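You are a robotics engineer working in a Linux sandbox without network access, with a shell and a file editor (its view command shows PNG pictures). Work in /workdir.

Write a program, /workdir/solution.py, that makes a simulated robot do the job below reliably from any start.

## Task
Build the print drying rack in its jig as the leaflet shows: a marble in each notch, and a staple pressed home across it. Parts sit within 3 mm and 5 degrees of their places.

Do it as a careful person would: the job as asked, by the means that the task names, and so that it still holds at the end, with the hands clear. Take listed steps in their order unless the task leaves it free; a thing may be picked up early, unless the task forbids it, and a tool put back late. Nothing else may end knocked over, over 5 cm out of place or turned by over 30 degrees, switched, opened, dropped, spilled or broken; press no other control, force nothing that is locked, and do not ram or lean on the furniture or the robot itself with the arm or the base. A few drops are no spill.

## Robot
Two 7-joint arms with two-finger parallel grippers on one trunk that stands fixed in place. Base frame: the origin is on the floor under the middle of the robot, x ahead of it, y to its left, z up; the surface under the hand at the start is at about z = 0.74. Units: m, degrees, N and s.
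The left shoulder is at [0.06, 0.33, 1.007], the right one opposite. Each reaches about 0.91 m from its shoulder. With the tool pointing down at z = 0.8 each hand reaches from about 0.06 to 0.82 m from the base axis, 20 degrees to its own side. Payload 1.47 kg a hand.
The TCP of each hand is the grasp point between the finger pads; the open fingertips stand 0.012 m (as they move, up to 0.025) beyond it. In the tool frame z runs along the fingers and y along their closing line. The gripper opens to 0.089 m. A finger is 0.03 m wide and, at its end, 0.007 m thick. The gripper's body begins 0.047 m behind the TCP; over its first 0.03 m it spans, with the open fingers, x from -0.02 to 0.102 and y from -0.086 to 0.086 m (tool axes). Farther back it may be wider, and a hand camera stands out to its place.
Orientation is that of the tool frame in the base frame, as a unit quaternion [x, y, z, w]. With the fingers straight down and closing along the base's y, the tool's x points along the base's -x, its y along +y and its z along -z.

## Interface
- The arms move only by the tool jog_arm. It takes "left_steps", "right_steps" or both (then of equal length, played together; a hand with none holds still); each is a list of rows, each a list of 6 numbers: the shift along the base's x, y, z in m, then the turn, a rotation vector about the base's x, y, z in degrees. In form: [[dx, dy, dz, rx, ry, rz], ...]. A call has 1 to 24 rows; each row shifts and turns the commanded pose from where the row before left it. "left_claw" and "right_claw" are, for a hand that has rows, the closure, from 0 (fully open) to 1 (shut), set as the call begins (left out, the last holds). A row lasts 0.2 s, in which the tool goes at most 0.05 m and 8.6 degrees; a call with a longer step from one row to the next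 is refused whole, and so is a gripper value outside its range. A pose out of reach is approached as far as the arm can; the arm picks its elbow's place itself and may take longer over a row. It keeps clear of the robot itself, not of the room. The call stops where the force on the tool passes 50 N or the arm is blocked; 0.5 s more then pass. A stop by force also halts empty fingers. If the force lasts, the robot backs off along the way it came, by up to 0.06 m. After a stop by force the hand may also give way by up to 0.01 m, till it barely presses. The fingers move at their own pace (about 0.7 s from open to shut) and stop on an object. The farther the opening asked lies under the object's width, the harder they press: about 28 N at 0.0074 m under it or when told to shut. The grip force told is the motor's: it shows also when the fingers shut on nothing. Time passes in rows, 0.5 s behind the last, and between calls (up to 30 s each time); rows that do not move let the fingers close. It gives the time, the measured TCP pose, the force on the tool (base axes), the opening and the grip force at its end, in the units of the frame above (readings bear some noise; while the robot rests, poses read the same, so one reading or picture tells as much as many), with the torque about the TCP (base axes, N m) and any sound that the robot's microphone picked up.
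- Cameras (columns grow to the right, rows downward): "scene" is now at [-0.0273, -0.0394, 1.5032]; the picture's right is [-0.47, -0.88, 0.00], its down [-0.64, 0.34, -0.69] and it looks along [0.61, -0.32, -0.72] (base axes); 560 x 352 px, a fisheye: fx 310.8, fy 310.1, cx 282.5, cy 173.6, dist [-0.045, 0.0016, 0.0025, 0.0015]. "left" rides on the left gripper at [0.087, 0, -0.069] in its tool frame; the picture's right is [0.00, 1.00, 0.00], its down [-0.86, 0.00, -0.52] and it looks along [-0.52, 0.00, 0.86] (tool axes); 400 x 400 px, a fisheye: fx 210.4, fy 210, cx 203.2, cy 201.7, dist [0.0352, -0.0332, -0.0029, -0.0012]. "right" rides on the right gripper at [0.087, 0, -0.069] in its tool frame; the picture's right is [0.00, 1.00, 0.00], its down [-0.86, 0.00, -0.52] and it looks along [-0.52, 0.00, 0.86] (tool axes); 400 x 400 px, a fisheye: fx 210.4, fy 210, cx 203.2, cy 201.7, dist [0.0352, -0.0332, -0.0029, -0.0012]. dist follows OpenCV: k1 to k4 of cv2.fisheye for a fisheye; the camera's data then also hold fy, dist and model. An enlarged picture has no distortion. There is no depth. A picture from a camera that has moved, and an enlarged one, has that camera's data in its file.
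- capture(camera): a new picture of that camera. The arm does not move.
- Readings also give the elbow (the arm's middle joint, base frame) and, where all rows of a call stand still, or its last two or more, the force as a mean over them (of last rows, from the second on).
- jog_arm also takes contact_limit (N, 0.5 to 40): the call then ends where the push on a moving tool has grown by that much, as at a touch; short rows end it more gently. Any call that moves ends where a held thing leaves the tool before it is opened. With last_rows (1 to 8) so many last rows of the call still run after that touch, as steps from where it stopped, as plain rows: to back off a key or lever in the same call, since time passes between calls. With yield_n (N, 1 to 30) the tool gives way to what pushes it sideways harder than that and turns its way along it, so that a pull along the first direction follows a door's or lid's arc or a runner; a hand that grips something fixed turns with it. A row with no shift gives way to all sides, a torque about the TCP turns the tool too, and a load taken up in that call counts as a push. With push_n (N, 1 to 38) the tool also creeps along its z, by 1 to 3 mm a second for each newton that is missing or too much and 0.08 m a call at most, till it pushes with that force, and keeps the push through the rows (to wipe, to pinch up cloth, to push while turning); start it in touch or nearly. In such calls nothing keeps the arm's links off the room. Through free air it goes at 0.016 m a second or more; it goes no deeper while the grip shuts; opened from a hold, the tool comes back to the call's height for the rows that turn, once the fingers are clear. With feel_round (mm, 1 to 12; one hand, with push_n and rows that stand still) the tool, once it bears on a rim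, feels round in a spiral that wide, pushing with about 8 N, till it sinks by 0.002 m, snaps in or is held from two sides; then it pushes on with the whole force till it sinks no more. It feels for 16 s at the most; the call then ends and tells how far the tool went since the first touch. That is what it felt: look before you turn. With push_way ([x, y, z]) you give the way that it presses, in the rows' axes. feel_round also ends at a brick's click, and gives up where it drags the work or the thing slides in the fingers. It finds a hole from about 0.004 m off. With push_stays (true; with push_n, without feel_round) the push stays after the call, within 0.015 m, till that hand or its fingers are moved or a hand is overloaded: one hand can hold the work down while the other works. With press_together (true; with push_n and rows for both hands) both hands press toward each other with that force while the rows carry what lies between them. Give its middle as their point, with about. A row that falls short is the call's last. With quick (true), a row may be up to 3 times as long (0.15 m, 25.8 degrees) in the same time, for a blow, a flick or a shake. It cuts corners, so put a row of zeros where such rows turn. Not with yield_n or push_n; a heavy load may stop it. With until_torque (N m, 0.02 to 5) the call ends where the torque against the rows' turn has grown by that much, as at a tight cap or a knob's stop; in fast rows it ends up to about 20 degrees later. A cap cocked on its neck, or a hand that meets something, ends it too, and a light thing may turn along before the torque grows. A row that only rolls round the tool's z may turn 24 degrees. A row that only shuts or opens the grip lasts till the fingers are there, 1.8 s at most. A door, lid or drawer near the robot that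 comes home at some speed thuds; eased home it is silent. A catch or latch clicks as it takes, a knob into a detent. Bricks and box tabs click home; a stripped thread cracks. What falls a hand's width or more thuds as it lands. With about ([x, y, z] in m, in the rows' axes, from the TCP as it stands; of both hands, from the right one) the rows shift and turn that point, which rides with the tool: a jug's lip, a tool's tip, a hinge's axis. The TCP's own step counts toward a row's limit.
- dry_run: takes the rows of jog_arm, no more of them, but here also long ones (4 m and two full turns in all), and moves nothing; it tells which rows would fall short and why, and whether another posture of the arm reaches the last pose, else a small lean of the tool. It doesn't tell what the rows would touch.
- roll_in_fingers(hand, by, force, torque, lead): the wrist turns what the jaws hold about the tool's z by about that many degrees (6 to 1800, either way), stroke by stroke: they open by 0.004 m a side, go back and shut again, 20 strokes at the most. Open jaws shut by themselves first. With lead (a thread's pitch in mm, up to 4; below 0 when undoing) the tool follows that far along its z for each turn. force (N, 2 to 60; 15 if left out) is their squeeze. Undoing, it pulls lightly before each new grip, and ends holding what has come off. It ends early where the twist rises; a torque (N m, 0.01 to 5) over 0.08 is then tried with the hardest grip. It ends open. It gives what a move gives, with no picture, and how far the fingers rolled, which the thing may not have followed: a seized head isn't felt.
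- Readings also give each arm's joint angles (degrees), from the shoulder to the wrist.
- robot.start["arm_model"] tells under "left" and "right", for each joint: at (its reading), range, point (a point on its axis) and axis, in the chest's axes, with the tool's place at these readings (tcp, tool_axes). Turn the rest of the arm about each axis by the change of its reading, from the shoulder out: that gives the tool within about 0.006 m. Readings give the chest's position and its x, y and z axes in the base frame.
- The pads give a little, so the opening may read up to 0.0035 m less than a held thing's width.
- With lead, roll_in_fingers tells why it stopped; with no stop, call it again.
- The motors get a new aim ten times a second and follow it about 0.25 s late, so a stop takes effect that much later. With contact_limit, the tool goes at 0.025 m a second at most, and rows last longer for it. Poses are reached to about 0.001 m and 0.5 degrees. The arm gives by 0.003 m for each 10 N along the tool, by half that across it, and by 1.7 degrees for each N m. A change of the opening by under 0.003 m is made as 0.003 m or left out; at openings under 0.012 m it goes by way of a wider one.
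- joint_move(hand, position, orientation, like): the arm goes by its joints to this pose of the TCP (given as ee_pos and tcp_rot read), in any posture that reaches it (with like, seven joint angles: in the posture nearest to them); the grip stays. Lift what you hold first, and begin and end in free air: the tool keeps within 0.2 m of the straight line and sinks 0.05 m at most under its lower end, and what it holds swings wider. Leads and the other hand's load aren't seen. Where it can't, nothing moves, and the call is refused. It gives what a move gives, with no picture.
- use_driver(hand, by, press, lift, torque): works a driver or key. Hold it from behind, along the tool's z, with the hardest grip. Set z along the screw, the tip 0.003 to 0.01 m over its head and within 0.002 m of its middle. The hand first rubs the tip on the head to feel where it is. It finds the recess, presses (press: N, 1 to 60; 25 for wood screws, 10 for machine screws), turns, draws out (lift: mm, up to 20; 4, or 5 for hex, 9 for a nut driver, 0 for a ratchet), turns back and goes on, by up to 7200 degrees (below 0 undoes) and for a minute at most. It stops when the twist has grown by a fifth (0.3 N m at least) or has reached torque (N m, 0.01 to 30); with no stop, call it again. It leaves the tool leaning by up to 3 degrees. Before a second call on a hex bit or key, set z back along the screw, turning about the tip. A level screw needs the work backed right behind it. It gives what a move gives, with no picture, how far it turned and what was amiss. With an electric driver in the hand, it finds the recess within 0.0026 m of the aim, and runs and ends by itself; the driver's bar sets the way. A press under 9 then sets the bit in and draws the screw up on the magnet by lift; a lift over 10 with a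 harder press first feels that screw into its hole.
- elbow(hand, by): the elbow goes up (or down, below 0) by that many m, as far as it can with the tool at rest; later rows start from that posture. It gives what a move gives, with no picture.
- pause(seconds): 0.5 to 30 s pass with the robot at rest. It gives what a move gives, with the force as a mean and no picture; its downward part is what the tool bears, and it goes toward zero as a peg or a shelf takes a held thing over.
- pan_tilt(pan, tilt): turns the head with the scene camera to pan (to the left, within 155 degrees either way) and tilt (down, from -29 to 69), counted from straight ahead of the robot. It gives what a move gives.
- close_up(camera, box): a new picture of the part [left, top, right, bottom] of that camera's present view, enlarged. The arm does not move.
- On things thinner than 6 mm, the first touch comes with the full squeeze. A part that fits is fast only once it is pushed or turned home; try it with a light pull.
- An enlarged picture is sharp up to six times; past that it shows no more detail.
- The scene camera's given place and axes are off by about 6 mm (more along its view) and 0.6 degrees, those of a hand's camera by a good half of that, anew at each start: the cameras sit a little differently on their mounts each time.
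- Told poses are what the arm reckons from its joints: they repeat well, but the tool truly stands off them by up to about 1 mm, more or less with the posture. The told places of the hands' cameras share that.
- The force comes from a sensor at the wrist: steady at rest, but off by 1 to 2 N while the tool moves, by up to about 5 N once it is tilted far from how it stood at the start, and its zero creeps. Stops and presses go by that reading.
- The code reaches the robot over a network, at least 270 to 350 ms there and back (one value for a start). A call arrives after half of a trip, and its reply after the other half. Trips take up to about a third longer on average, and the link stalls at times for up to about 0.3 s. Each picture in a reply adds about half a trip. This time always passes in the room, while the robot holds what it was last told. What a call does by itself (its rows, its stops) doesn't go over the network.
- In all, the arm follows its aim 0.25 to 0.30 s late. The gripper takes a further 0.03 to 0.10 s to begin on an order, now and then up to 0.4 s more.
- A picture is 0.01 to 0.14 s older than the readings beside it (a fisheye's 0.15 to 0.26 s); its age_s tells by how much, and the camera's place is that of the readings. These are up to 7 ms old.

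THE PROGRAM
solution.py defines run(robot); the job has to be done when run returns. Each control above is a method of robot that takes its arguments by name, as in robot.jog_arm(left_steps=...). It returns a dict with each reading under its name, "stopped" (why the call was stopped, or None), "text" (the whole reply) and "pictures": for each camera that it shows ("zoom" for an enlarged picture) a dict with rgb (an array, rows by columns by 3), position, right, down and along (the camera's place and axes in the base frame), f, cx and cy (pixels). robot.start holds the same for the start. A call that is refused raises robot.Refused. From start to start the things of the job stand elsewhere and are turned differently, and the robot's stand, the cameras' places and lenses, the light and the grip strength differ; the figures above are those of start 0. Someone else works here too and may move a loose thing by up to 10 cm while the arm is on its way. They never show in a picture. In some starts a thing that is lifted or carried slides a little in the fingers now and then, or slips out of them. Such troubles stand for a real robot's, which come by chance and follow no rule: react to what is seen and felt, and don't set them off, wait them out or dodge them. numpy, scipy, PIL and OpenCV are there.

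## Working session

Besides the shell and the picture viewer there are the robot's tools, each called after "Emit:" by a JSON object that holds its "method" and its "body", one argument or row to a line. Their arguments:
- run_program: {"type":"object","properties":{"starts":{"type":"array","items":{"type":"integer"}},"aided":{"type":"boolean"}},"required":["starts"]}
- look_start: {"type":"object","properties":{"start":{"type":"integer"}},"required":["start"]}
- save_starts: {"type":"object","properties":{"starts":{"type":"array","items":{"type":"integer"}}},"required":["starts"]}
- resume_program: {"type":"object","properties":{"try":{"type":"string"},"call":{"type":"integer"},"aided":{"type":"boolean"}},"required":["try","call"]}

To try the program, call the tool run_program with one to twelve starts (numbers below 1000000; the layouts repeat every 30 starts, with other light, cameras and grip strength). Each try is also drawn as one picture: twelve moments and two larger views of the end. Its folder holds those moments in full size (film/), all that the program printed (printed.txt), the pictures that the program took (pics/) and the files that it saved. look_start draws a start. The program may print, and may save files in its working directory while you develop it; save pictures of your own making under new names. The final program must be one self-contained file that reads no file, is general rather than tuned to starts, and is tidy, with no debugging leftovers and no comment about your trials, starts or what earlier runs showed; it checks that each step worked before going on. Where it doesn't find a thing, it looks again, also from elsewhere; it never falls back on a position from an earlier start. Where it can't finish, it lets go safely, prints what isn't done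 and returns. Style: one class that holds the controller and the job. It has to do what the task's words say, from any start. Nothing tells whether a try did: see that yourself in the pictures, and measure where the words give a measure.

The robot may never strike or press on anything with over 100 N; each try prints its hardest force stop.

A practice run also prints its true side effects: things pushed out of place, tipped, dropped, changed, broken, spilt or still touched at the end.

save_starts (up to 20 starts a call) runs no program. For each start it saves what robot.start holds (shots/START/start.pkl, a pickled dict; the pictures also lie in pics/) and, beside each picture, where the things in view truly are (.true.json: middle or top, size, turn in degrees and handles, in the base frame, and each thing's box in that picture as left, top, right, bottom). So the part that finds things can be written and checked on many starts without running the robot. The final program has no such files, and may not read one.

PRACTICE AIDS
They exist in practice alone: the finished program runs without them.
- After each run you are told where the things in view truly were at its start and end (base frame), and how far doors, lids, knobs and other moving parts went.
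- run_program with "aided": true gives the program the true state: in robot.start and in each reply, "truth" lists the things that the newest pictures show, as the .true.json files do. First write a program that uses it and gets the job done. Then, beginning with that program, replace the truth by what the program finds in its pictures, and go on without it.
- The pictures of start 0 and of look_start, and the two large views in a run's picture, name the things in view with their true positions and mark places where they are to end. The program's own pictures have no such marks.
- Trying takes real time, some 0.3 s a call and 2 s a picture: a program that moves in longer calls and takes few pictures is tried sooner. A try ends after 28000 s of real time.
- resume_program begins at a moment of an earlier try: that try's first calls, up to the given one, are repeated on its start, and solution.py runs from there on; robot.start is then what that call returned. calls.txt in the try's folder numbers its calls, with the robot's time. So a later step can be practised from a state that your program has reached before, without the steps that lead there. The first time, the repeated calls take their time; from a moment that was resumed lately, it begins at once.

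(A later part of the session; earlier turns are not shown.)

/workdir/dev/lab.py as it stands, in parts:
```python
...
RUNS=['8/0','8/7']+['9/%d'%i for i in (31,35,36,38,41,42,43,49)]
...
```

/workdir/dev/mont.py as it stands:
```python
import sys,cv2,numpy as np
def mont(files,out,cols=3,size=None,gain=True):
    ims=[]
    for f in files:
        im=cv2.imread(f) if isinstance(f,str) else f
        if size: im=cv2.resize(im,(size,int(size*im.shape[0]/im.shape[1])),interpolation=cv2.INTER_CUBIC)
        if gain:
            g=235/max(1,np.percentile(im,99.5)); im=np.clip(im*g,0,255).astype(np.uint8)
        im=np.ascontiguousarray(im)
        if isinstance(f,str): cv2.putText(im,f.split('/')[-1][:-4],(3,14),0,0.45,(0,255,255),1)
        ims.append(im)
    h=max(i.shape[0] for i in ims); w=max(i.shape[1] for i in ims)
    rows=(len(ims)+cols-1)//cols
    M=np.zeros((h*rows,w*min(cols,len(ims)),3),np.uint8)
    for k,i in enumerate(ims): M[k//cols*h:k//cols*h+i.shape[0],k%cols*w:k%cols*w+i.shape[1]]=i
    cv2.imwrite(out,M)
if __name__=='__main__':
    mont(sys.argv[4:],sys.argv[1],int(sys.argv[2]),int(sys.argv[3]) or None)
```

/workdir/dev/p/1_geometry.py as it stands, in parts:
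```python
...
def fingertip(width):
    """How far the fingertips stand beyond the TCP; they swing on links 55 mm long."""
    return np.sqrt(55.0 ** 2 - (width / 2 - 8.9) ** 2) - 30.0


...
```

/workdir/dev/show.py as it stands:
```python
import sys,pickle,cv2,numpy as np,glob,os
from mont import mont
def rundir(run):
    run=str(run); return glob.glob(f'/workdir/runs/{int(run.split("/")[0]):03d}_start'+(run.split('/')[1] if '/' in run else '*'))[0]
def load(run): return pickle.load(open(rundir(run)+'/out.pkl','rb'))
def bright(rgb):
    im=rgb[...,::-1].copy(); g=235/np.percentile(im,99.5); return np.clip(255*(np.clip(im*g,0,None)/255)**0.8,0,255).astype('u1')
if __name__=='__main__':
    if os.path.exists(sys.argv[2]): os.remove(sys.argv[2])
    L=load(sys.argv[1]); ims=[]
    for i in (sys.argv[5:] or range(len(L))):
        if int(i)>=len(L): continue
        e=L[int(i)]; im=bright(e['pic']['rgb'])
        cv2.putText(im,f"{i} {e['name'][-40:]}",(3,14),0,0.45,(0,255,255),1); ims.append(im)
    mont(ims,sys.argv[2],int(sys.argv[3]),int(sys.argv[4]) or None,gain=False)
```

```bash
cd /workdir/dev && cat $(grep -l "solve_mount" t*.py | tail -1); cat t9.py t10.py | cut -c1-260; grep -n -B4 -A3 "SETBACK the arm" ../runs/009_start3[68]/log.txt | cut -c20-230
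```

```text
from lab import *
# calibration of the older runs from whatever finger and jig pictures they hold
CAL=pickle.load(open('CAL.pkl','rb'))
for r in RUNS:
    k='17/'+r.split('/')[1]
    if k in CAL: CAL[r]=CAL[k]; continue
    L=load(r); J=L[1]['vars']['jig']; F=[];S=[]
    for i,e in enumerate(L):
        w=e['state']['right_width']*1e3
        if abs(w-60)<.5 and 'dist' not in e['pic'] and len(F)<2:
            v=view_of(e); o=finger_outline(60); T=tool_of(e); p,m=fit_outline([v],o,T,(12,9,12,1.5,1.5,1.5)); F.append((v,apply(T,o[:,:3]),project(v,apply(p,o[:,:3]))))
    for i in (0,2,3):
        v=view_of(L[i]); p,m=fit_outline([v],JIG_OUTLINE,J,(15,15,12,2,2,2)); o=JIG_OUTLINE[:,:3]; o=o[in_picture(v,apply(p,o))]; S.append((v,o,project(v,apply(p,o))))
    CAL[r],j=solve_mount(F,S,J); print(r,len(F),six(CAL[r]),six(inv(J)@j))
pickle.dump(CAL,open('CAL.pkl','wb'))
rng=np.random.default_rng(1); R={}; ims=[]
for r in RUNS:
    L=load(r)
    for i,e in enumerate(L):
        if 'dist' in e['pic'] or 'marble' not in e['name']: continue
        v=view_of(e,CAL[r]); ms=[c for c,_,_ in things(e,'marble') if norm(project(v,c)-200)<90]
        if not ms: continue
        c=ms[0]; loc=apply(inv(tool_of(e)),c); kind='check' if loc[0]>50 else 'hover' if loc[2]>50 else 'held' if e['state']['right_width']<.022 else 'open'
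        p,m=fit_outline([v],MARBLE_OUTLINE,shift(*c+rng.uniform(-2,2,3)),(6,6,6,0,0,0))
        R.setdefault(kind,[]).append(np.r_[apply(inv(tool_of(e)),origin(p))-loc,m])
        if norm(origin(p)-c)>3: ims.append(draw(v,[(MARBLE_OUTLINE,p)],f'{r} {i} {m:.2f} {R[kind][-1][:3].round(1)}'))
for k,x in R.items(): x=np.array(x); print(k,len(x),np.median(x,0),x.std(0),x.min(0),x.max(0))
print(len(ims)); out(ims[::max(1,len(ims)//8)][:8],4,400)
import lab
from lab import *
CAL=pickle.load(open('CAL.pkl','rb'))
def SO(bend=1.5,tip=-19.5,nt=24,barstep=3.0,rad=1.5):
    arc=[(24-bend+bend*np.sin(a),0,bend*np.cos(a)-bend) for a in np.radians(np.arange(0,91,15))]
    P=[edges([(0,0,0),arc[0]],s*rad,barstep) for s in(-1,1)]+[edges([arc[-1],(24,0,tip)],s*rad,1.5) for s in(-1,1)]+[edges(arc,s*rad) for s in (-1,1)]+[ring((24,0,tip),rad,nt)]
    h=np.vstack(P); return np.vstack([h,h*(-1,1,1,-1,1,1,1)])
def EF(s0=.8,s1=3,k=3,hp=0,pw=1):
    def f(view):
        raw=view['rgb'].astype(np.float32)
        image = cv2.GaussianBlur(raw, (0, 0), s0)
        if hp: image=image-.8*cv2.GaussianBlur(raw,(0,0),hp)
        along = cv2.Sobel(image, -1, 0, 1) - 1j * cv2.Sobel(image, -1, 1, 0)
        energy = (np.abs(along) ** 2).sum(axis=2)
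        field = (along ** 2).sum(axis=2) / (cv2.GaussianBlur(energy, (0, 0), s1) + k * np.median(energy))
        field=field*(np.abs(field)+1e-3)**(pw-1)
        return np.dstack([field.real, field.imag]).astype(np.float32)
    return f
D=[]
for r in RUNS:
    L=load(r); z0=None
    for i,e in enumerate(L):
        if 'dist' in e['pic'] or 'staple' not in e['name']: continue
        v=view_of(e,CAL[r]); T=tool_of(e); ms=[x for x in things(e,'staple') if norm(project(v,x[0])-200)<70]; w=e['state']['right_width']*1e3
        if not ms or not 48<w<54: continue
        c,y,t=min(ms,key=lambda x:norm(x[0]-origin(T))); S=shift(*c)@turn(z=y)@shift(z=9)
        if c[2]>785 and t<3: D.append((r,i,v,S,'lift' if c[2]>812 else 'over' if c[2]>795 else 'low'))
def test(name,o,ef,sl=(2,5,3,10,.5,10),show=False):
    lab.edge_field=ef; rng=np.random.default_rng(1); R={}; ims=[]
    for r,i,v,S,kind in D:
        p,m=fit_outline([v],o,S@shift(*rng.uniform(-1,1,2))@turn(*rng.uniform(-2,2,3)*(1,0,1)),sl)
        d=inv(S)@p; tp=apply(d,(0,0,-19.5))+(0,0,19.5)
        R.setdefault(kind,[]).append([tp[1]+.8*tp[2],tp[2],six(d)[3],six(d)[5],m])
        if show: ims.append((abs(tp[1]+.8*tp[2])+abs(tp[2])/2+abs(six(d)[5])/2,draw(v,[(o,p)],f'{r} {i} {np.round(R[kind][-1],1)}')[:650]))
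    print(name,*[f'| {k} {np.median(x,0).round(1)} {np.std(x,0)[:4].round(2)}' for k,x in R.items()],flush=True)
    if show:
        out([i for _,i in sorted(ims,key=lambda a:-a[0])[:6]],3,0); im=cv2.imread('c.png'); cv2.imwrite('c.png',cv2.resize(im,None,fx=.7,fy=.7,interpolation=cv2.INTER_AREA))
if __name__=='__main__':
    test('base',SO(),EF()); test('bar6',SO(barstep=6),EF()); test('pw.5',SO(barstep=4),EF(pw=.5)); test('hp',SO(barstep=4),EF(hp=2.5)); test('hp pw',SO(barstep=4),EF(hp=2.5,pw=.6))
    test('s1.2',SO(barstep=4),EF(s0=1.2,k=2)); test('k1',SO(barstep=4),EF(s0=1,k=1)); test('s1=2',SO(barstep=4),EF(s0=1,k=1.5,s1=2))
from lab import *
CAL=pickle.load(open('CAL.pkl','rb')); R={}; ims=[]; rng=np.random.default_rng(0)
for r in RUNS:
    L=load(r)
    for i,e in enumerate(L):
        if 'dist' in e['pic'] or not('staple' in e['name'] or 'marble_step' in e['name']): continue
        v=view_of(e,CAL[r]); T=tool_of(e); w=e['state']['right_width']*1e3
        if things(e,'notched'):
            c,y,t=things(e,'notched')[0]; rail=shift(*c)@turn(z=y)@shift(z=13)
            for n in NOTCHES:
                H=rail@shift(n,HOLE_LINE); loc=apply(inv(T),origin(H))
                if norm(project(v,origin(H))-200)<90 and abs(loc[1])<6 and (abs(loc[0])<12 or 70<loc[0]<90):
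                    p,m=fit_outline([v],HOLES_OUTLINE,H@shift(*rng.uniform(-1,1,2)),(4,4,0,0,0,2))
                    R.setdefault(('holes',e['name'][:6],int(round(loc[0]/80)),int(round(loc[2]/20)*20)),[]).append(np.r_[six(inv(H)@p),m])
                    if loc[0]>50:
                        S=H@shift(z=1.5); o=STAPLE_OUTLINE[STAPLE_OUTLINE[:,2]>-2]
                        p,m=fit_outline([v],o,S,(2,2,6,0,5,2)); has=any(norm(c-origin(H))<10 for c,_,_ in things(e,'staple'))
                        R.setdefault(('home',has),[]).append(np.r_[six(inv(S)@p),m])
        for c,y,t in things(e,'staple'):
            S=shift(*c)@turn(z=y)@shift(z=8.5); loc=apply(inv(T),origin(S))
            if abs(loc[0])<5 and abs(loc[1])<5 and 50<loc[2]<60 and c[2]<760:
                o=STAPLE_OUTLINE[STAPLE_OUTLINE[:,2]>-7]
                p,m=fit_outline([v],o,S@shift(*rng.uniform(-2,2,2)),(6,6,0,0,0,3)); R.setdefault('block',[]).append(np.r_[six(inv(S)@p),m]); ims.append((norm(six(inv(S)@p)),draw(v,[(o,p)],f'{r} {i}')[200:600]))
                p,m=fit_outline([v],o,S@shift(0,-18),(6,6,0,0,0,3)); R.setdefault('noblock',[]).append(np.r_[six(inv(S)@p),m])
for k,x in R.items(): x=np.array(x)[:,[0,1,2,4,5,6]]; print(k,len(x),np.median(x,0),x.std(0),x[:,-1].min().round(2),x[:,-1].max().round(2))
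out([i for _,i in sorted(ims,key=lambda a:-a[0])[:4]],2,0)
/log.txt-25-#22 t43.0 rail_step>rise>slide [ 379.4 -349.6  828.2] F [-0.3  0.5 -2.3] w 56.1 27.9 
/log.txt-26-#23 pic9 rail_step>look
/log.txt-27-INHAND notched lift [-0.5  0.4 26.2] -109.0 1
/log.txt-28-#24 t46.2 rail_step>travel>swing [ 535.4 -205.4  817.4] F [-0.1  0.3  0.3] w 0.0 14.4 STOP stopped (right hand): the held thing left the tool; the commanded pose is now the measured one
/log.txt:29:SETBACK the arm was stopped on its way
/log.txt-30-#25 pic10 look
/log.txt-31-[('marble', [(array([ 592., -409.,  750.]), -18.0, 0), (array([ 677., -316.,  750.]), -4.0, 95), (array([ 612., -343.,  750.]), -144.0, 0)]), ('notched', [(array([ 535., -204.,  762.]), -90.0, 0)]), 
/log.txt-32-#26 t48.2 set_fingers [ 535.1 -205.7  817.2] F [0.2 0.4 0.2] w 9.9 0.0 

/log.txt-272-#211 t387.9 staple_step [ 634.8 -175.9  817.7] F [3.  1.9 9.8] w 0.0 19.0 
/log.txt-273-#212 t389.3 staple_step [ 634.7 -175.9  817.7] F [ 3.9  2.1 12.1] w 0.0 18.8 
/log.txt-274-#213 t393.0 staple_step [ 648.7 -174.4  878.9] F [-0.1 -0.2 -0.1] w 0.0 16.9 
/log.txt-275-#214 t395.1 staple_step>travel>swing [ 554.4 -225.3  835.1] F [0.3 0.2 0.4] w 0.0 16.8 
/log.txt:276:SETBACK the arm has no clear way
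/log.txt-277-#215 pic68 look
/log.txt-278-[('marble', [(array([ 624., -326.,  763.]), 126.0, 49), (array([ 624., -250.,  763.]), 70.0, 57), (array([ 624., -174.,  763.]), -108.0, 50)]), ('notched', [(array([ 634., -255.,  762.]), -90.0, 0)]
/log.txt-279-#216 t397.4 set_fingers [ 554.8 -225.5  835.3] F [0.1 0.2 0.3] w 9.9 0.0 
```

```bash
cd /workdir/runs && grep -n "staple" 009_start35/log.txt | grep -v " pic" | head -34 | sed -e 's/  */ /g' -e 's/staple_step//' | cut -c1-150; grep -h "^STAPLE" 009_*/log.txt | cut -c1-32 | tr '\n' ';'; cd ../dev; python t10.py; ls t8.py && python t8.py
```

```text
152:#117 t196.0 >set_fingers [532.9 -46. 833.1] F [-0.3 -0.7 -0.2] w 62.4 0.0 
153:#118 t202.3 >travel>swing [449.9 -5.2 819.9] F [-0.3 -0.8 -0.2] w 62.4 0.0 
155:#120 t205.4 >slide [450.2 -5.3 781.7] F [-0.4 -0.1 0. ] w 62.4 0.1 
157:#122 t207.6 >set_fingers [449.7 -4.8 781.5] F [-0.4 0.1 -0.1] w 51.2 27.7 
159:INHAND staple grip [-0.3 -0.1 24.5] -90.0 0
160:#124 t210.1 >rise>slide [450. -5.1 801.3] F [-0.2 -0.1 -0.5] w 51.2 27.9 
161:#125 t212.0 >rise>slide [449.9 -5.1 846.5] F [-0.5 0. -0.2] w 51.2 27.6 
163:INHAND staple lift [-0.1 -0.8 24.5] -90.0 0
164:#127 t220.0 >travel>swing [ 532.2 -281.1 829.6] F [-0.1 -0.6 0.4] w 51.2 27.6 
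166:INHAND staple over [ 0.2 0.1 24.6] -90.0 0
167:#129 t222.4 >slide [ 531.9 -280.8 812. ] F [ 0. 0.2 -0.3] w 51.2 27.9 
169:INHAND staple low [ 0. -0.1 24. ] -90.0 0
170:#131 t225.6 >slide [ 531.4 -281.1 799.2] F [ 0.2 -0.4 -0.2] w 51.2 28.4 
172:INHAND staple in [ 0.3 0.1 24.2] -90.0 0
173:#133 t227.5 >set_fingers [ 531.4 -281.1 799.3] F [-0.4 -0.5 0.1] w 60.1 0.0 
174:#134 t229.0 >rise>slide [ 531.6 -280.7 815.4] F [ 0. -0.2 -0.4] w 60.1 0.0 
176:#136 t231.4 >set_fingers [ 531.6 -280.8 815.3] F [-0.1 0. -0.2] w 0.0 22.4 
177:#137 t234.1 >slide [ 532. -280.9 804. ] F [-0.2 -0.1 0.5] w 0.0 21.9 STOP stopped in row 9 (right hand): the force on the tool changed by as much 
178:#138 t235.3  [ 532.5 -280.9 803.8] F [-0.6 -0.1 3.7] w 0.0 22.3 
179:#139 t236.6  [ 532.5 -280.9 803.5] F [-1.9 -0.2 8.1] w 0.0 21.6 
180:#140 t237.9  [ 532.4 -280.9 803.3] F [-2.8 0.9 10.2] w 0.0 22.6 
181:#141 t239.2  [ 531.9 -281. 802.5] F [-3. -0.6 13.6] w 0.0 22.0 heard: snap
182:#142 t242.8  [ 532.1 -280.6 827.9] F [ 0.1 0.1 -0.5] w 0.0 22.2 
183:#143 t244.6 >travel>swing [ 613.1 -278. 832.7] F [ 0. -0.5 -0.7] w 0.0 21.7 
186:#145 t246.8 >set_fingers [ 612.9 -277.8 832.8] F [-0.3 -0.5 -0.2] w 62.0 0.1 
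187:#146 t254.4 >travel>swing [494.9 -4.9 820.3] F [ 0.2 -0.8 -0.2] w 62.0 0.0 
189:#148 t257.6 >slide [495.1 -5.1 780.6] F [-0.3 -0.3 -0.4] w 62.0 0.1 
191:#150 t259.8 >set_fingers [495.2 -4.8 780.9] F [-0.4 0.9 0.1] w 51.2 28.4 
193:INHAND staple grip [ 0.2 -0.1 23.9] -90.0 0
194:#152 t262.3 >rise>slide [494.6 -4.4 800.8] F [-0.1 -0.4 -0.4] w 51.2 28.0 
195:#153 t264.2 >rise>slide [495.1 -5. 845.5] F [ 0.3 0.1 -0.4] w 51.2 28.1 
197:INHAND staple lift [ 0. -0.9 24.5] -90.0 0
198:#155 t272.4 >travel>swing [ 531.9 -205. 829.4] F [-0.4 -0.4 -0.3] w 51.2 27.9 
200:INHAND staple over [ 0.9 -0. 24.4] -90.0 0
STAPLE 0 [ -9.5   1.7 -26. ] [(a;STAPLE 1 [-1.4  0.1 -6. ] [(arra;STAPLE 1 [-1.6 -0.1 -8. ] [(arra;STAPLE 1 [-1.5  0.2 -8. ] [(arra;STAPLE 1 [-0.4 -0.5 -6. ] [(arra;STAPLE 1 [ -2.4  -1.1 -10. ] [(a;STAPLE 0 [ -6.8   2.2 -24. ] [(a;STAPLE 0 [-10.   -0.1 -24. ] [(a;STAPLE 1 [-0.2 -0.5 -4. ] [(arra;STAPLE 0 [-10.9   2.5 -30. ] [(a;STAPLE 1 [-1.9 -0.1 -8. ] [(arra;STAPLE 1 [-0.5  0.1 -4. ] [(arra;STAPLE 1 [-0.6  0.4 -4. ] [(arra;STAPLE 1 [-0.1 -0.3 -4. ] [(arra;STAPLE 1 [-0.2  0.1 -4. ] [(arra;STAPLE 1 [ -2.3   0.3 -10. ] [(a;STAPLE 1 [-0.  -0.1 -4. ] [(arra;('holes', 'marble', 0, 40) 20 [-0.6  -0.15  0.    0.    0.51  0.94] [0.65 0.65 0.   0.   0.99 0.07] 0.79 1.05
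('holes', 'marble', 1, 60) 24 [-0.07 -0.11  0.    0.    0.3   1.52] [0.63 0.42 0.   0.   0.13 0.13] 1.35 1.78
('home', False) 28 [-0.25  0.2   2.9  -3.26  0.29  0.53] [0.58 0.57 1.03 3.52 0.64 0.06] 0.41 0.59
block 24 [-0.48  0.2   0.    0.    1.64  0.69] [0.47 0.71 0.   0.   0.65 0.1 ] 0.55 0.89
noblock 24 [  5.55 -14.63   0.     0.     0.03   0.21] [3.14 1.95 0.   0.   1.59 0.04] 0.15 0.31
('holes', 'staple', 0, 40) 52 [-0.35  0.57  0.    0.    0.15  0.99] [0.51 0.86 0.   0.   0.71 0.42] 0.39 1.95
('holes', 'staple', 0, 20) 22 [-0.25  0.36  0.    0.    0.13  0.67] [1.17 1.28 0.   0.   0.58 0.19] 0.15 0.96
('holes', 'staple', 1, 60) 22 [-0.39  0.29  0.    0.    0.35  0.87] [0.39 0.42 0.   0.   0.31 0.26] 0.76 1.68
('home', True) 18 [-1.41  0.84 -4.79  4.92  0.35  1.14] [0.76 0.43 2.3  3.64 0.58 0.14] 0.64 1.25
('holes', 'marble', 0, 20) 1 [-0.54 -0.65  0.    0.    2.    0.81] [0. 0. 0. 0. 0. 0.] 0.81 0.81
t8.py
8/0 2 [-1.99  0.84  2.55  0.53  0.25 -0.17] [ 0.41 -0.24 -0.43  0.    0.    0.01]
9/31 2 [-2.83  4.17 -5.5  -0.23  0.25 -0.14] [-0.72 -0.01  0.46  0.    0.   -0.03]
9/35 2 [-3.27  0.93  5.89 -0.34  0.47  0.27] [-0.12  0.51  0.56  0.    0.    0.11]
9/36 2 [ 3.02  1.52 -2.39 -0.12  0.05  0.16] [-0.65  0.39  0.94  0.    0.   -0.  ]
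9/42 2 [-0.    0.2  -3.34 -0.34  0.42  0.08] [-0.24  0.32  0.6   0.    0.    0.19]
9/49 2 [ 1.93  1.96  5.21 -0.22  0.32 -0.35] [-0.67  0.38  0.5   0.    0.    0.08]
hover 33 [-0.27  0.12  0.11  1.52] [0.71 0.49 1.21 0.12] [-3.24 -0.73 -2.53  1.16] [0.82 1.22 4.89 1.71]
open 33 [-0.07  0.01 -0.18  1.61] [0.58 0.5  0.71 0.14] [-1.63 -0.83 -1.72  1.36] [1.04 0.96 1.12 1.87]
held 131 [-0.3   0.07 -0.3   1.44] [0.56 0.4  0.68 0.14] [-1.83 -0.9  -1.94  1.13] [1.07 1.01 1.66 1.69]
check 24 [-0.21  0.13 -1.67  2.04] [0.43 0.44 0.47 0.07] [-1.3  -0.89 -2.05  1.88] [ 0.52  0.8  -0.36  2.15]
1
```

```bash
cd /workdir/dev && cat > t16.py <<'E'
from lab import *
for r in RUNS:
    C=pickle.load(open(rundir(r)+'/calls.pkl','rb')); log=open(rundir(r)+'/log.txt').read().split('\n')
    snaps={int(l.split()[0][1:]) for l in log if 'heard: snap' in l}
    s=r+': '
    for i,c in enumerate(C):
        if 'staple' in c['who'] and c['args'].get('contact_limit')==3 and c['state']['right_width']<.005:
            p=np.array(c['state']['right_ee_pos'])*1e3
            zs=lambda c:[round(t['centre'][2]*1e3) for t in c['truth'] if 'staple' in t['name'] and norm(np.array(t['centre'][:2])*1e3-p[:2])<20]
            j=i+1
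            while C[j]['name']=='jog_arm' and len(C[j]['args']['right_steps'])==2: j+=1
            e=C[j-1]['state']; k=next(x for x in C[j:] if x['truth'])
            s+=f"| {zs(C[i-2])}->{zs(k)} touch {p[2]-775-fingertip(0):.1f} end {e['right_ee_pos'][2]*1e3-775-fingertip(0):.1f} F{e['right_wrist_force'][2]:.0f} snap@{[n-c['n'] for n in snaps if -9<n-c['n']<20]} "
    print(s)
E
python t16.py; python show.py 9/35 c.png 5 380 48 51 52 55 56
```

```text
Traceback (most recent call last):
  File "/workdir/dev/t16.py", line 3, in <module>
    C=pickle.load(open(rundir(r)+'/calls.pkl','rb')); log=open(rundir(r)+'/log.txt').read().split('\n')
                                                          ~~~~^^^^^^^^^^^^^^^^^^^^^^
FileNotFoundError: [Errno 2] No such file or directory: '/workdir/runs/008_start0/log.txt'
```

View /workdir/dev/c.png

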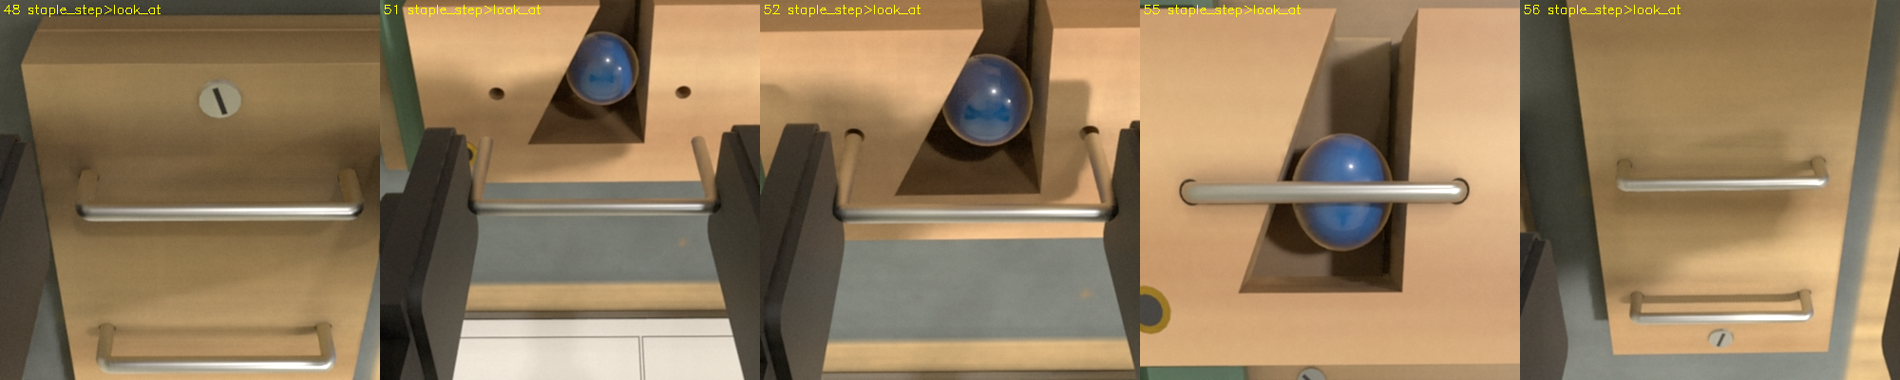

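```bash
cd /workdir/dev && sed -i 's/for r in RUNS:/for r in RUNS[2:]:/' t16.py && python t16.py
```

```text
9/31: | []->[] touch 1.4 end -0.2 F44 snap@[] | [769]->[768] touch 4.8 end 3.2 F9 snap@[3] | [769]->[768] touch 4.7 end 3.0 F12 snap@[4] 
9/35: | [769]->[768] touch 4.7 end 3.2 F14 snap@[4] | [769]->[768] touch 5.0 end 3.1 F8 snap@[3] | [769]->[768] touch 4.9 end 3.3 F14 snap@[5] 
9/36: | []->[] touch 2.4 end -0.3 F43 snap@[] | [781]->[781] touch 17.9 end 16.8 F42 snap@[] | [769]->[768] touch 4.7 end 3.5 F6 snap@[2] 
9/38: | []->[] touch 0.7 end -0.1 F43 snap@[] | [769]->[768] touch 4.6 end 3.2 F10 snap@[4] | [781]->[781] touch 18.9 end 18.4 F12 snap@[] 
9/41: 
9/42: | [769]->[768] touch 4.9 end 3.1 F9 snap@[2] | [769]->[768] touch 4.7 end 3.3 F9 snap@[2] | [769]->[768] touch 4.6 end 3.2 F9 snap@[2] 
9/43: 
9/49: | [769]->[768] touch 4.9 end 3.3 F7 snap@[2] | [769]->[768] touch 4.7 end 3.0 F14 snap@[5] | [769]->[768] touch 4.7 end 3.3 F5 snap@[2] 
```

```bash
cd /workdir/runs && for s in 31 36 38; do grep -E "INHAND staple (lift|over|in|felt)|STUCK" 009_start$s/log.txt | sed -e 's/INHAND staple//' -e 's/  */ /g' | tr '\n' ';'; echo; done; cd ../dev; cat slips.py | head -20; python slips.py | cut -c1-200 | head -40
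```

```text
 lift [-0.5 -1. 24.8] -90.0 0; over [ 0.3 -0.4 24.1] -84.0 0; in [ 0.1 0.1 23.5] -84.0 0;STUCK; felt [68.2 12.6 57.6] 66.0 90; lift [-0.1 -0.1 25. ] -90.0 0; over [ 0.1 -0.2 24.6] -90.0 0; in [-0.1 0.1 24.3] -90.0 0; lift [-0. -0.6 23.8] -90.0 0; over [-0.5 0.1 23.7] -90.0 0; in [ 0.1 0.5 23.1] -90.0 0;
 lift [-0.3 -0.4 24.9] -90.0 0; over [-0. 0.2 23.3] -82.0 1; in [-0.2 -0.4 23.2] -82.0 1;STUCK; felt [ 23.2 -14.1 35.6] 21.0 6; lift [-0.2 -0.3 23.5] -90.0 0; over [ 0.3 0.1 22.5] -83.0 0; in [ 0.1 -0.8 22.7] -83.0 1;STUCK; felt [-2.6 -0.4 18.9] -80.0 13; lift [ 0.1 0.2 23.9] -90.0 0; over [-0.3 0.1 23.9] -90.0 0; in [-0.5 -0.2 23.7] -90.0 0;
 lift [ 0.8 -1. 24.3] -90.0 1; over [ 0.7 -0.7 23.7] -97.0 1; in [ 0.8 -0.2 22.7] -98.0 0;STUCK; felt [23.7 2.9 35.4] 118.0 90; lift [-0.7 -1. 24.2] -90.0 1; over [-0.1 -1.2 23.4] -90.0 1; in [ 0.1 -1. 24.1] -90.0 1; lift [ 0.6 -0.4 23.4] -90.0 0; over [ 0.9 -0.9 22.6] -84.0 0; in [ 1.2 -1. 21.7] -84.0 1;STUCK; felt [ 0.4 -1.1 16.6] -72.0 20;
import re,glob,sys,numpy as np
for f in sorted(glob.glob(f'/workdir/runs/{sys.argv[1]}_*/log.txt')):
    seq=[]
    def flush():
        if len(seq)>1:
            P=np.array([s[2] for s in seq]); 
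            if np.abs(P-P[0]).max()>1.9 or (seq[0][0]!='marble' and (max(s[4] for s in seq)>1 or abs(abs(seq[-1][3])-90)>1)): print(f.split('/')[-2][9:],seq[0][0],' '.join(f"{s[1]}{tuple(int(round(v)) for v in s[2]-P[0])}{s[3]:.0f}/{s[4]:.0f}".replace(' ','') for s in seq))
    for l in open(f):
        m=re.match(r'INHAND (\w+) (\w+) \[(.*)\] (\S+) (\S+)',l)
        if m:
            if m[2]=='grip': flush(); seq=[]
            seq.append((m[1],m[2],np.array(m[3].split(),float),float(m[4]),float(m[5])))
    flush()Traceback (most recent call last):
  File "/workdir/dev/slips.py", line 2, in <module>
    for f in sorted(glob.glob(f'/workdir/runs/{sys.argv[1]}_*/log.txt')):
                                               ~~~~~~~~^^^
IndexError: list index out of range
```

```bash
cd /workdir/dev && grep -n -A16 "def roll" e*.py | cut -c1-220 | tail -22; python slips.py 009 | cut -c1-160
```

```text
31 notched grip(0,0,0)-114/0 lift(1,6,38)-113/0
31 marble grip(0,0,0)150/1 lifted(0,0,-1)150/1 over(1,0,-3)-29/12 low(1,1,-3)-29/12
31 marble grip(0,0,0)-125/0 lifted(0,0,0)-125/0 over(1,0,-3)55/12 low(0,0,-3)55/12
31 staple grip(0,0,0)-90/0 lift(0,-1,0)-90/0 over(0,0,-1)-84/0 low(0,0,-1)-84/1 in(0,0,-1)-84/0 felt(68,13,33)66/90
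36 notched grip(0,0,0)-109/0 lift(-1,0,6)-109/1
36 staple grip(0,0,0)-90/0 lift(0,0,0)-90/0 over(0,1,-1)-82/1 low(0,0,-1)-82/1 in(0,0,-1)-82/1 felt(23,-14,11)21/6
36 staple grip(0,0,0)-90/0 lift(0,0,0)-90/0 over(0,0,-1)-83/0 low(0,0,-1)-83/0 in(0,0,-1)-83/1 felt(-2,0,-4)-80/13
38 marble grip(0,0,0)-136/0 lifted(0,0,0)-135/1 over(2,0,-2)44/12 low(1,0,-2)44/12
38 staple grip(0,0,0)-90/0 lift(0,0,1)-90/1 over(0,0,0)-97/1 low(0,0,0)-97/1 in(0,0,-1)-98/0 felt(22,4,12)118/90
38 staple grip(0,0,0)-90/0 lift(0,0,1)-90/1 over(0,-1,0)-90/1 low(0,-1,0)-90/2 in(0,0,1)-90/1
38 staple grip(0,0,0)-90/0 lift(0,0,0)-90/0 over(0,0,-1)-84/0 low(0,0,-1)-85/0 in(1,0,-2)-84/1 felt(0,0,-7)-72/20
49 staple grip(0,0,0)-90/0 lift(0,1,0)-90/0 over(0,0,0)-90/0 low(0,0,0)-90/0 in(0,0,0)-90/0 felt(0,0,-4)-90/0
```

```bash
cd /workdir && ls runs/016_start31 | head; grep -n -i -B2 -A14 "sign(l" runs/016_start31/*.py dev/e*.py 2>/dev/null | cut -c1-240 | tail -22; sed -e 's/  */ /g' runs/016_start31/log.txt | cut -c1-110 | head -16; python - <<'E'
import pickle
C=pickle.load(open('/workdir/runs/016_start31/calls.pkl','rb'))
import numpy as np
for c in C[:10]:
    a=c['args']
    if 'right_steps' in a: r=np.array(a['right_steps'])[:,:3]*1e3; print(c['n'],len(r),r[0].round(2),r[-2 if len(r)>1 else 0].round(2),a.get('contact_limit'))
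E
```

```text
calls.pkl
calls.txt
film
film.png
log.txt
out.pkl
pics
printed.txt
solution.py
runs/016_start31/solution.py-590-def roll(s,c,d,h,lean,pre):
runs/016_start31/solution.py-591-    d=s.jig[:3,:3]@np.r_[d,0]
runs/016_start31/solution.py:592:    g=moved_to(s.jig@pointing_down(h,lean),c+(0,0,10)-d/2)@shift(15*np.sign(lean),0,-fingertip(0))
runs/016_start31/solution.py-593-    if s.width>2: s.set_fingers(0)
runs/016_start31/solution.py-594-    s.travel(shift(z=30)@g); s.slide(shift(z=4)@g,20,touch=2); s.slide(shift(z=-3)@g,4,touch=1.5); print('TOUCH',origin(s.tool)-origin(g)); s.jog([(0,0,-pre,0,0,0),np.zeros(6)])
runs/016_start31/solution.py-595-    near=lambda:min((m for m,_,_ in s.T('marble')),key=lambda m:norm(m-c))-c
runs/016_start31/solution.py-596-    print('PRESSED',near())
runs/016_start31/solution.py-597-    n=int(2*norm(d))+1; s.jog([np.r_[2*d/n,0,0,0]]*n+[np.zeros(6)]*3); print('ROLLED',d,near())
runs/016_start31/solution.py-598-    s.jog([(0,0,.5,0,0,0)]*10); print('LIFT',near()); s.rise(50); s.look_at(c,35); print('END',near()); return c+near()
runs/016_start31/solution.py-599-def build(s):
runs/016_start31/solution.py-600-    setup(s,585,-255); s.survey()
runs/016_start31/solution.py-601-    c=min(s.marbles,key=lambda m:m[1])
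runs/016_start31/solution.py-602-    c=roll(s,c,(-1,-6),270,30,1); c=roll(s,c,(1,6),270,30,1); c=roll(s,c,(3,4),270,-25,1); c=roll(s,c,(-3,-4),270,-25,1)
runs/016_start31/solution.py-603-    c=roll(s,c,(0,-3),270,30,1); c=roll(s,c,(0,8),270,30,1); c=roll(s,c,(3,0),270,30,1); c=roll(s,c,(-4,-8),270,30,1)
runs/016_start31/solution.py-604-Aided.build=build
runs/016_start31/solution.py-605-
runs/016_start31/solution.py-606-
#1 t385.1 survey>travel>swing [ 594.8 -265.3 989.7] F [-0.2 -0.2 0. ] w 0.0 22.3 
#2 pic0 survey>look
SURVEY [array([73., -2., 23.]), array([-3., -1., 23.]), array([-79., -1., 23.])] [(array([ 586., -254., 762.])
#3 t387.1 travel>swing [ 585.2 -328.6 830.9] F [-0.5 -0.7 -0.3] w 0.0 21.9 
#4 t389.6 slide [ 585.2 -329. 806.7] F [-0.1 -0.2 -0.1] w 0.0 22.5 
#5 t392.6 slide [ 585.3 -328.4 801.2] F [ 0. -0.2 0.4] w 0.0 22.1 STOP stopped in row 11 (right hand): the for
TOUCH [ 0.2 0.1 -0.3]
#6 t393.9 [ 585.6 -328.4 801.1] F [ 0.4 -0.3 2.2] w 0.0 22.2 
PRESSED [ 1. -1. 0.]
#7 t397.9 [ 573.8 -325.7 800.6] F [-0.1 0.7 2.7] w 0.0 22.3 
ROLLED [-6. 1. 0.] [-5. 1. 0.]
#8 t400.8 [ 573.4 -325.7 805.5] F [-0.2 -0.4 0.1] w 0.0 22.2 
LIFT [-5. 2. 0.]
#9 t402.9 rise>slide [ 573.6 -326. 855. ] F [-0.2 -0.1 -0.1] w 0.0 22.5 
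#10 pic1 look_at
END [-5. 2. 0.]
4 8 [-0.01  0.01 -3.63] [-0.01  0.01 -3.63] 2
5 12 [-0.    0.05 -0.74] [-0.    0.05 -0.74] 1.5
6 2 [ 0.  0. -1.] [ 0.  0. -1.] None
7 16 [-0.92  0.15  0.  ] [0. 0. 0.] None
8 10 [0.  0.  0.5] [0.  0.  0.5] None
9 6 [ 0.  0. 10.] [ 0.  0. 10.] None
```

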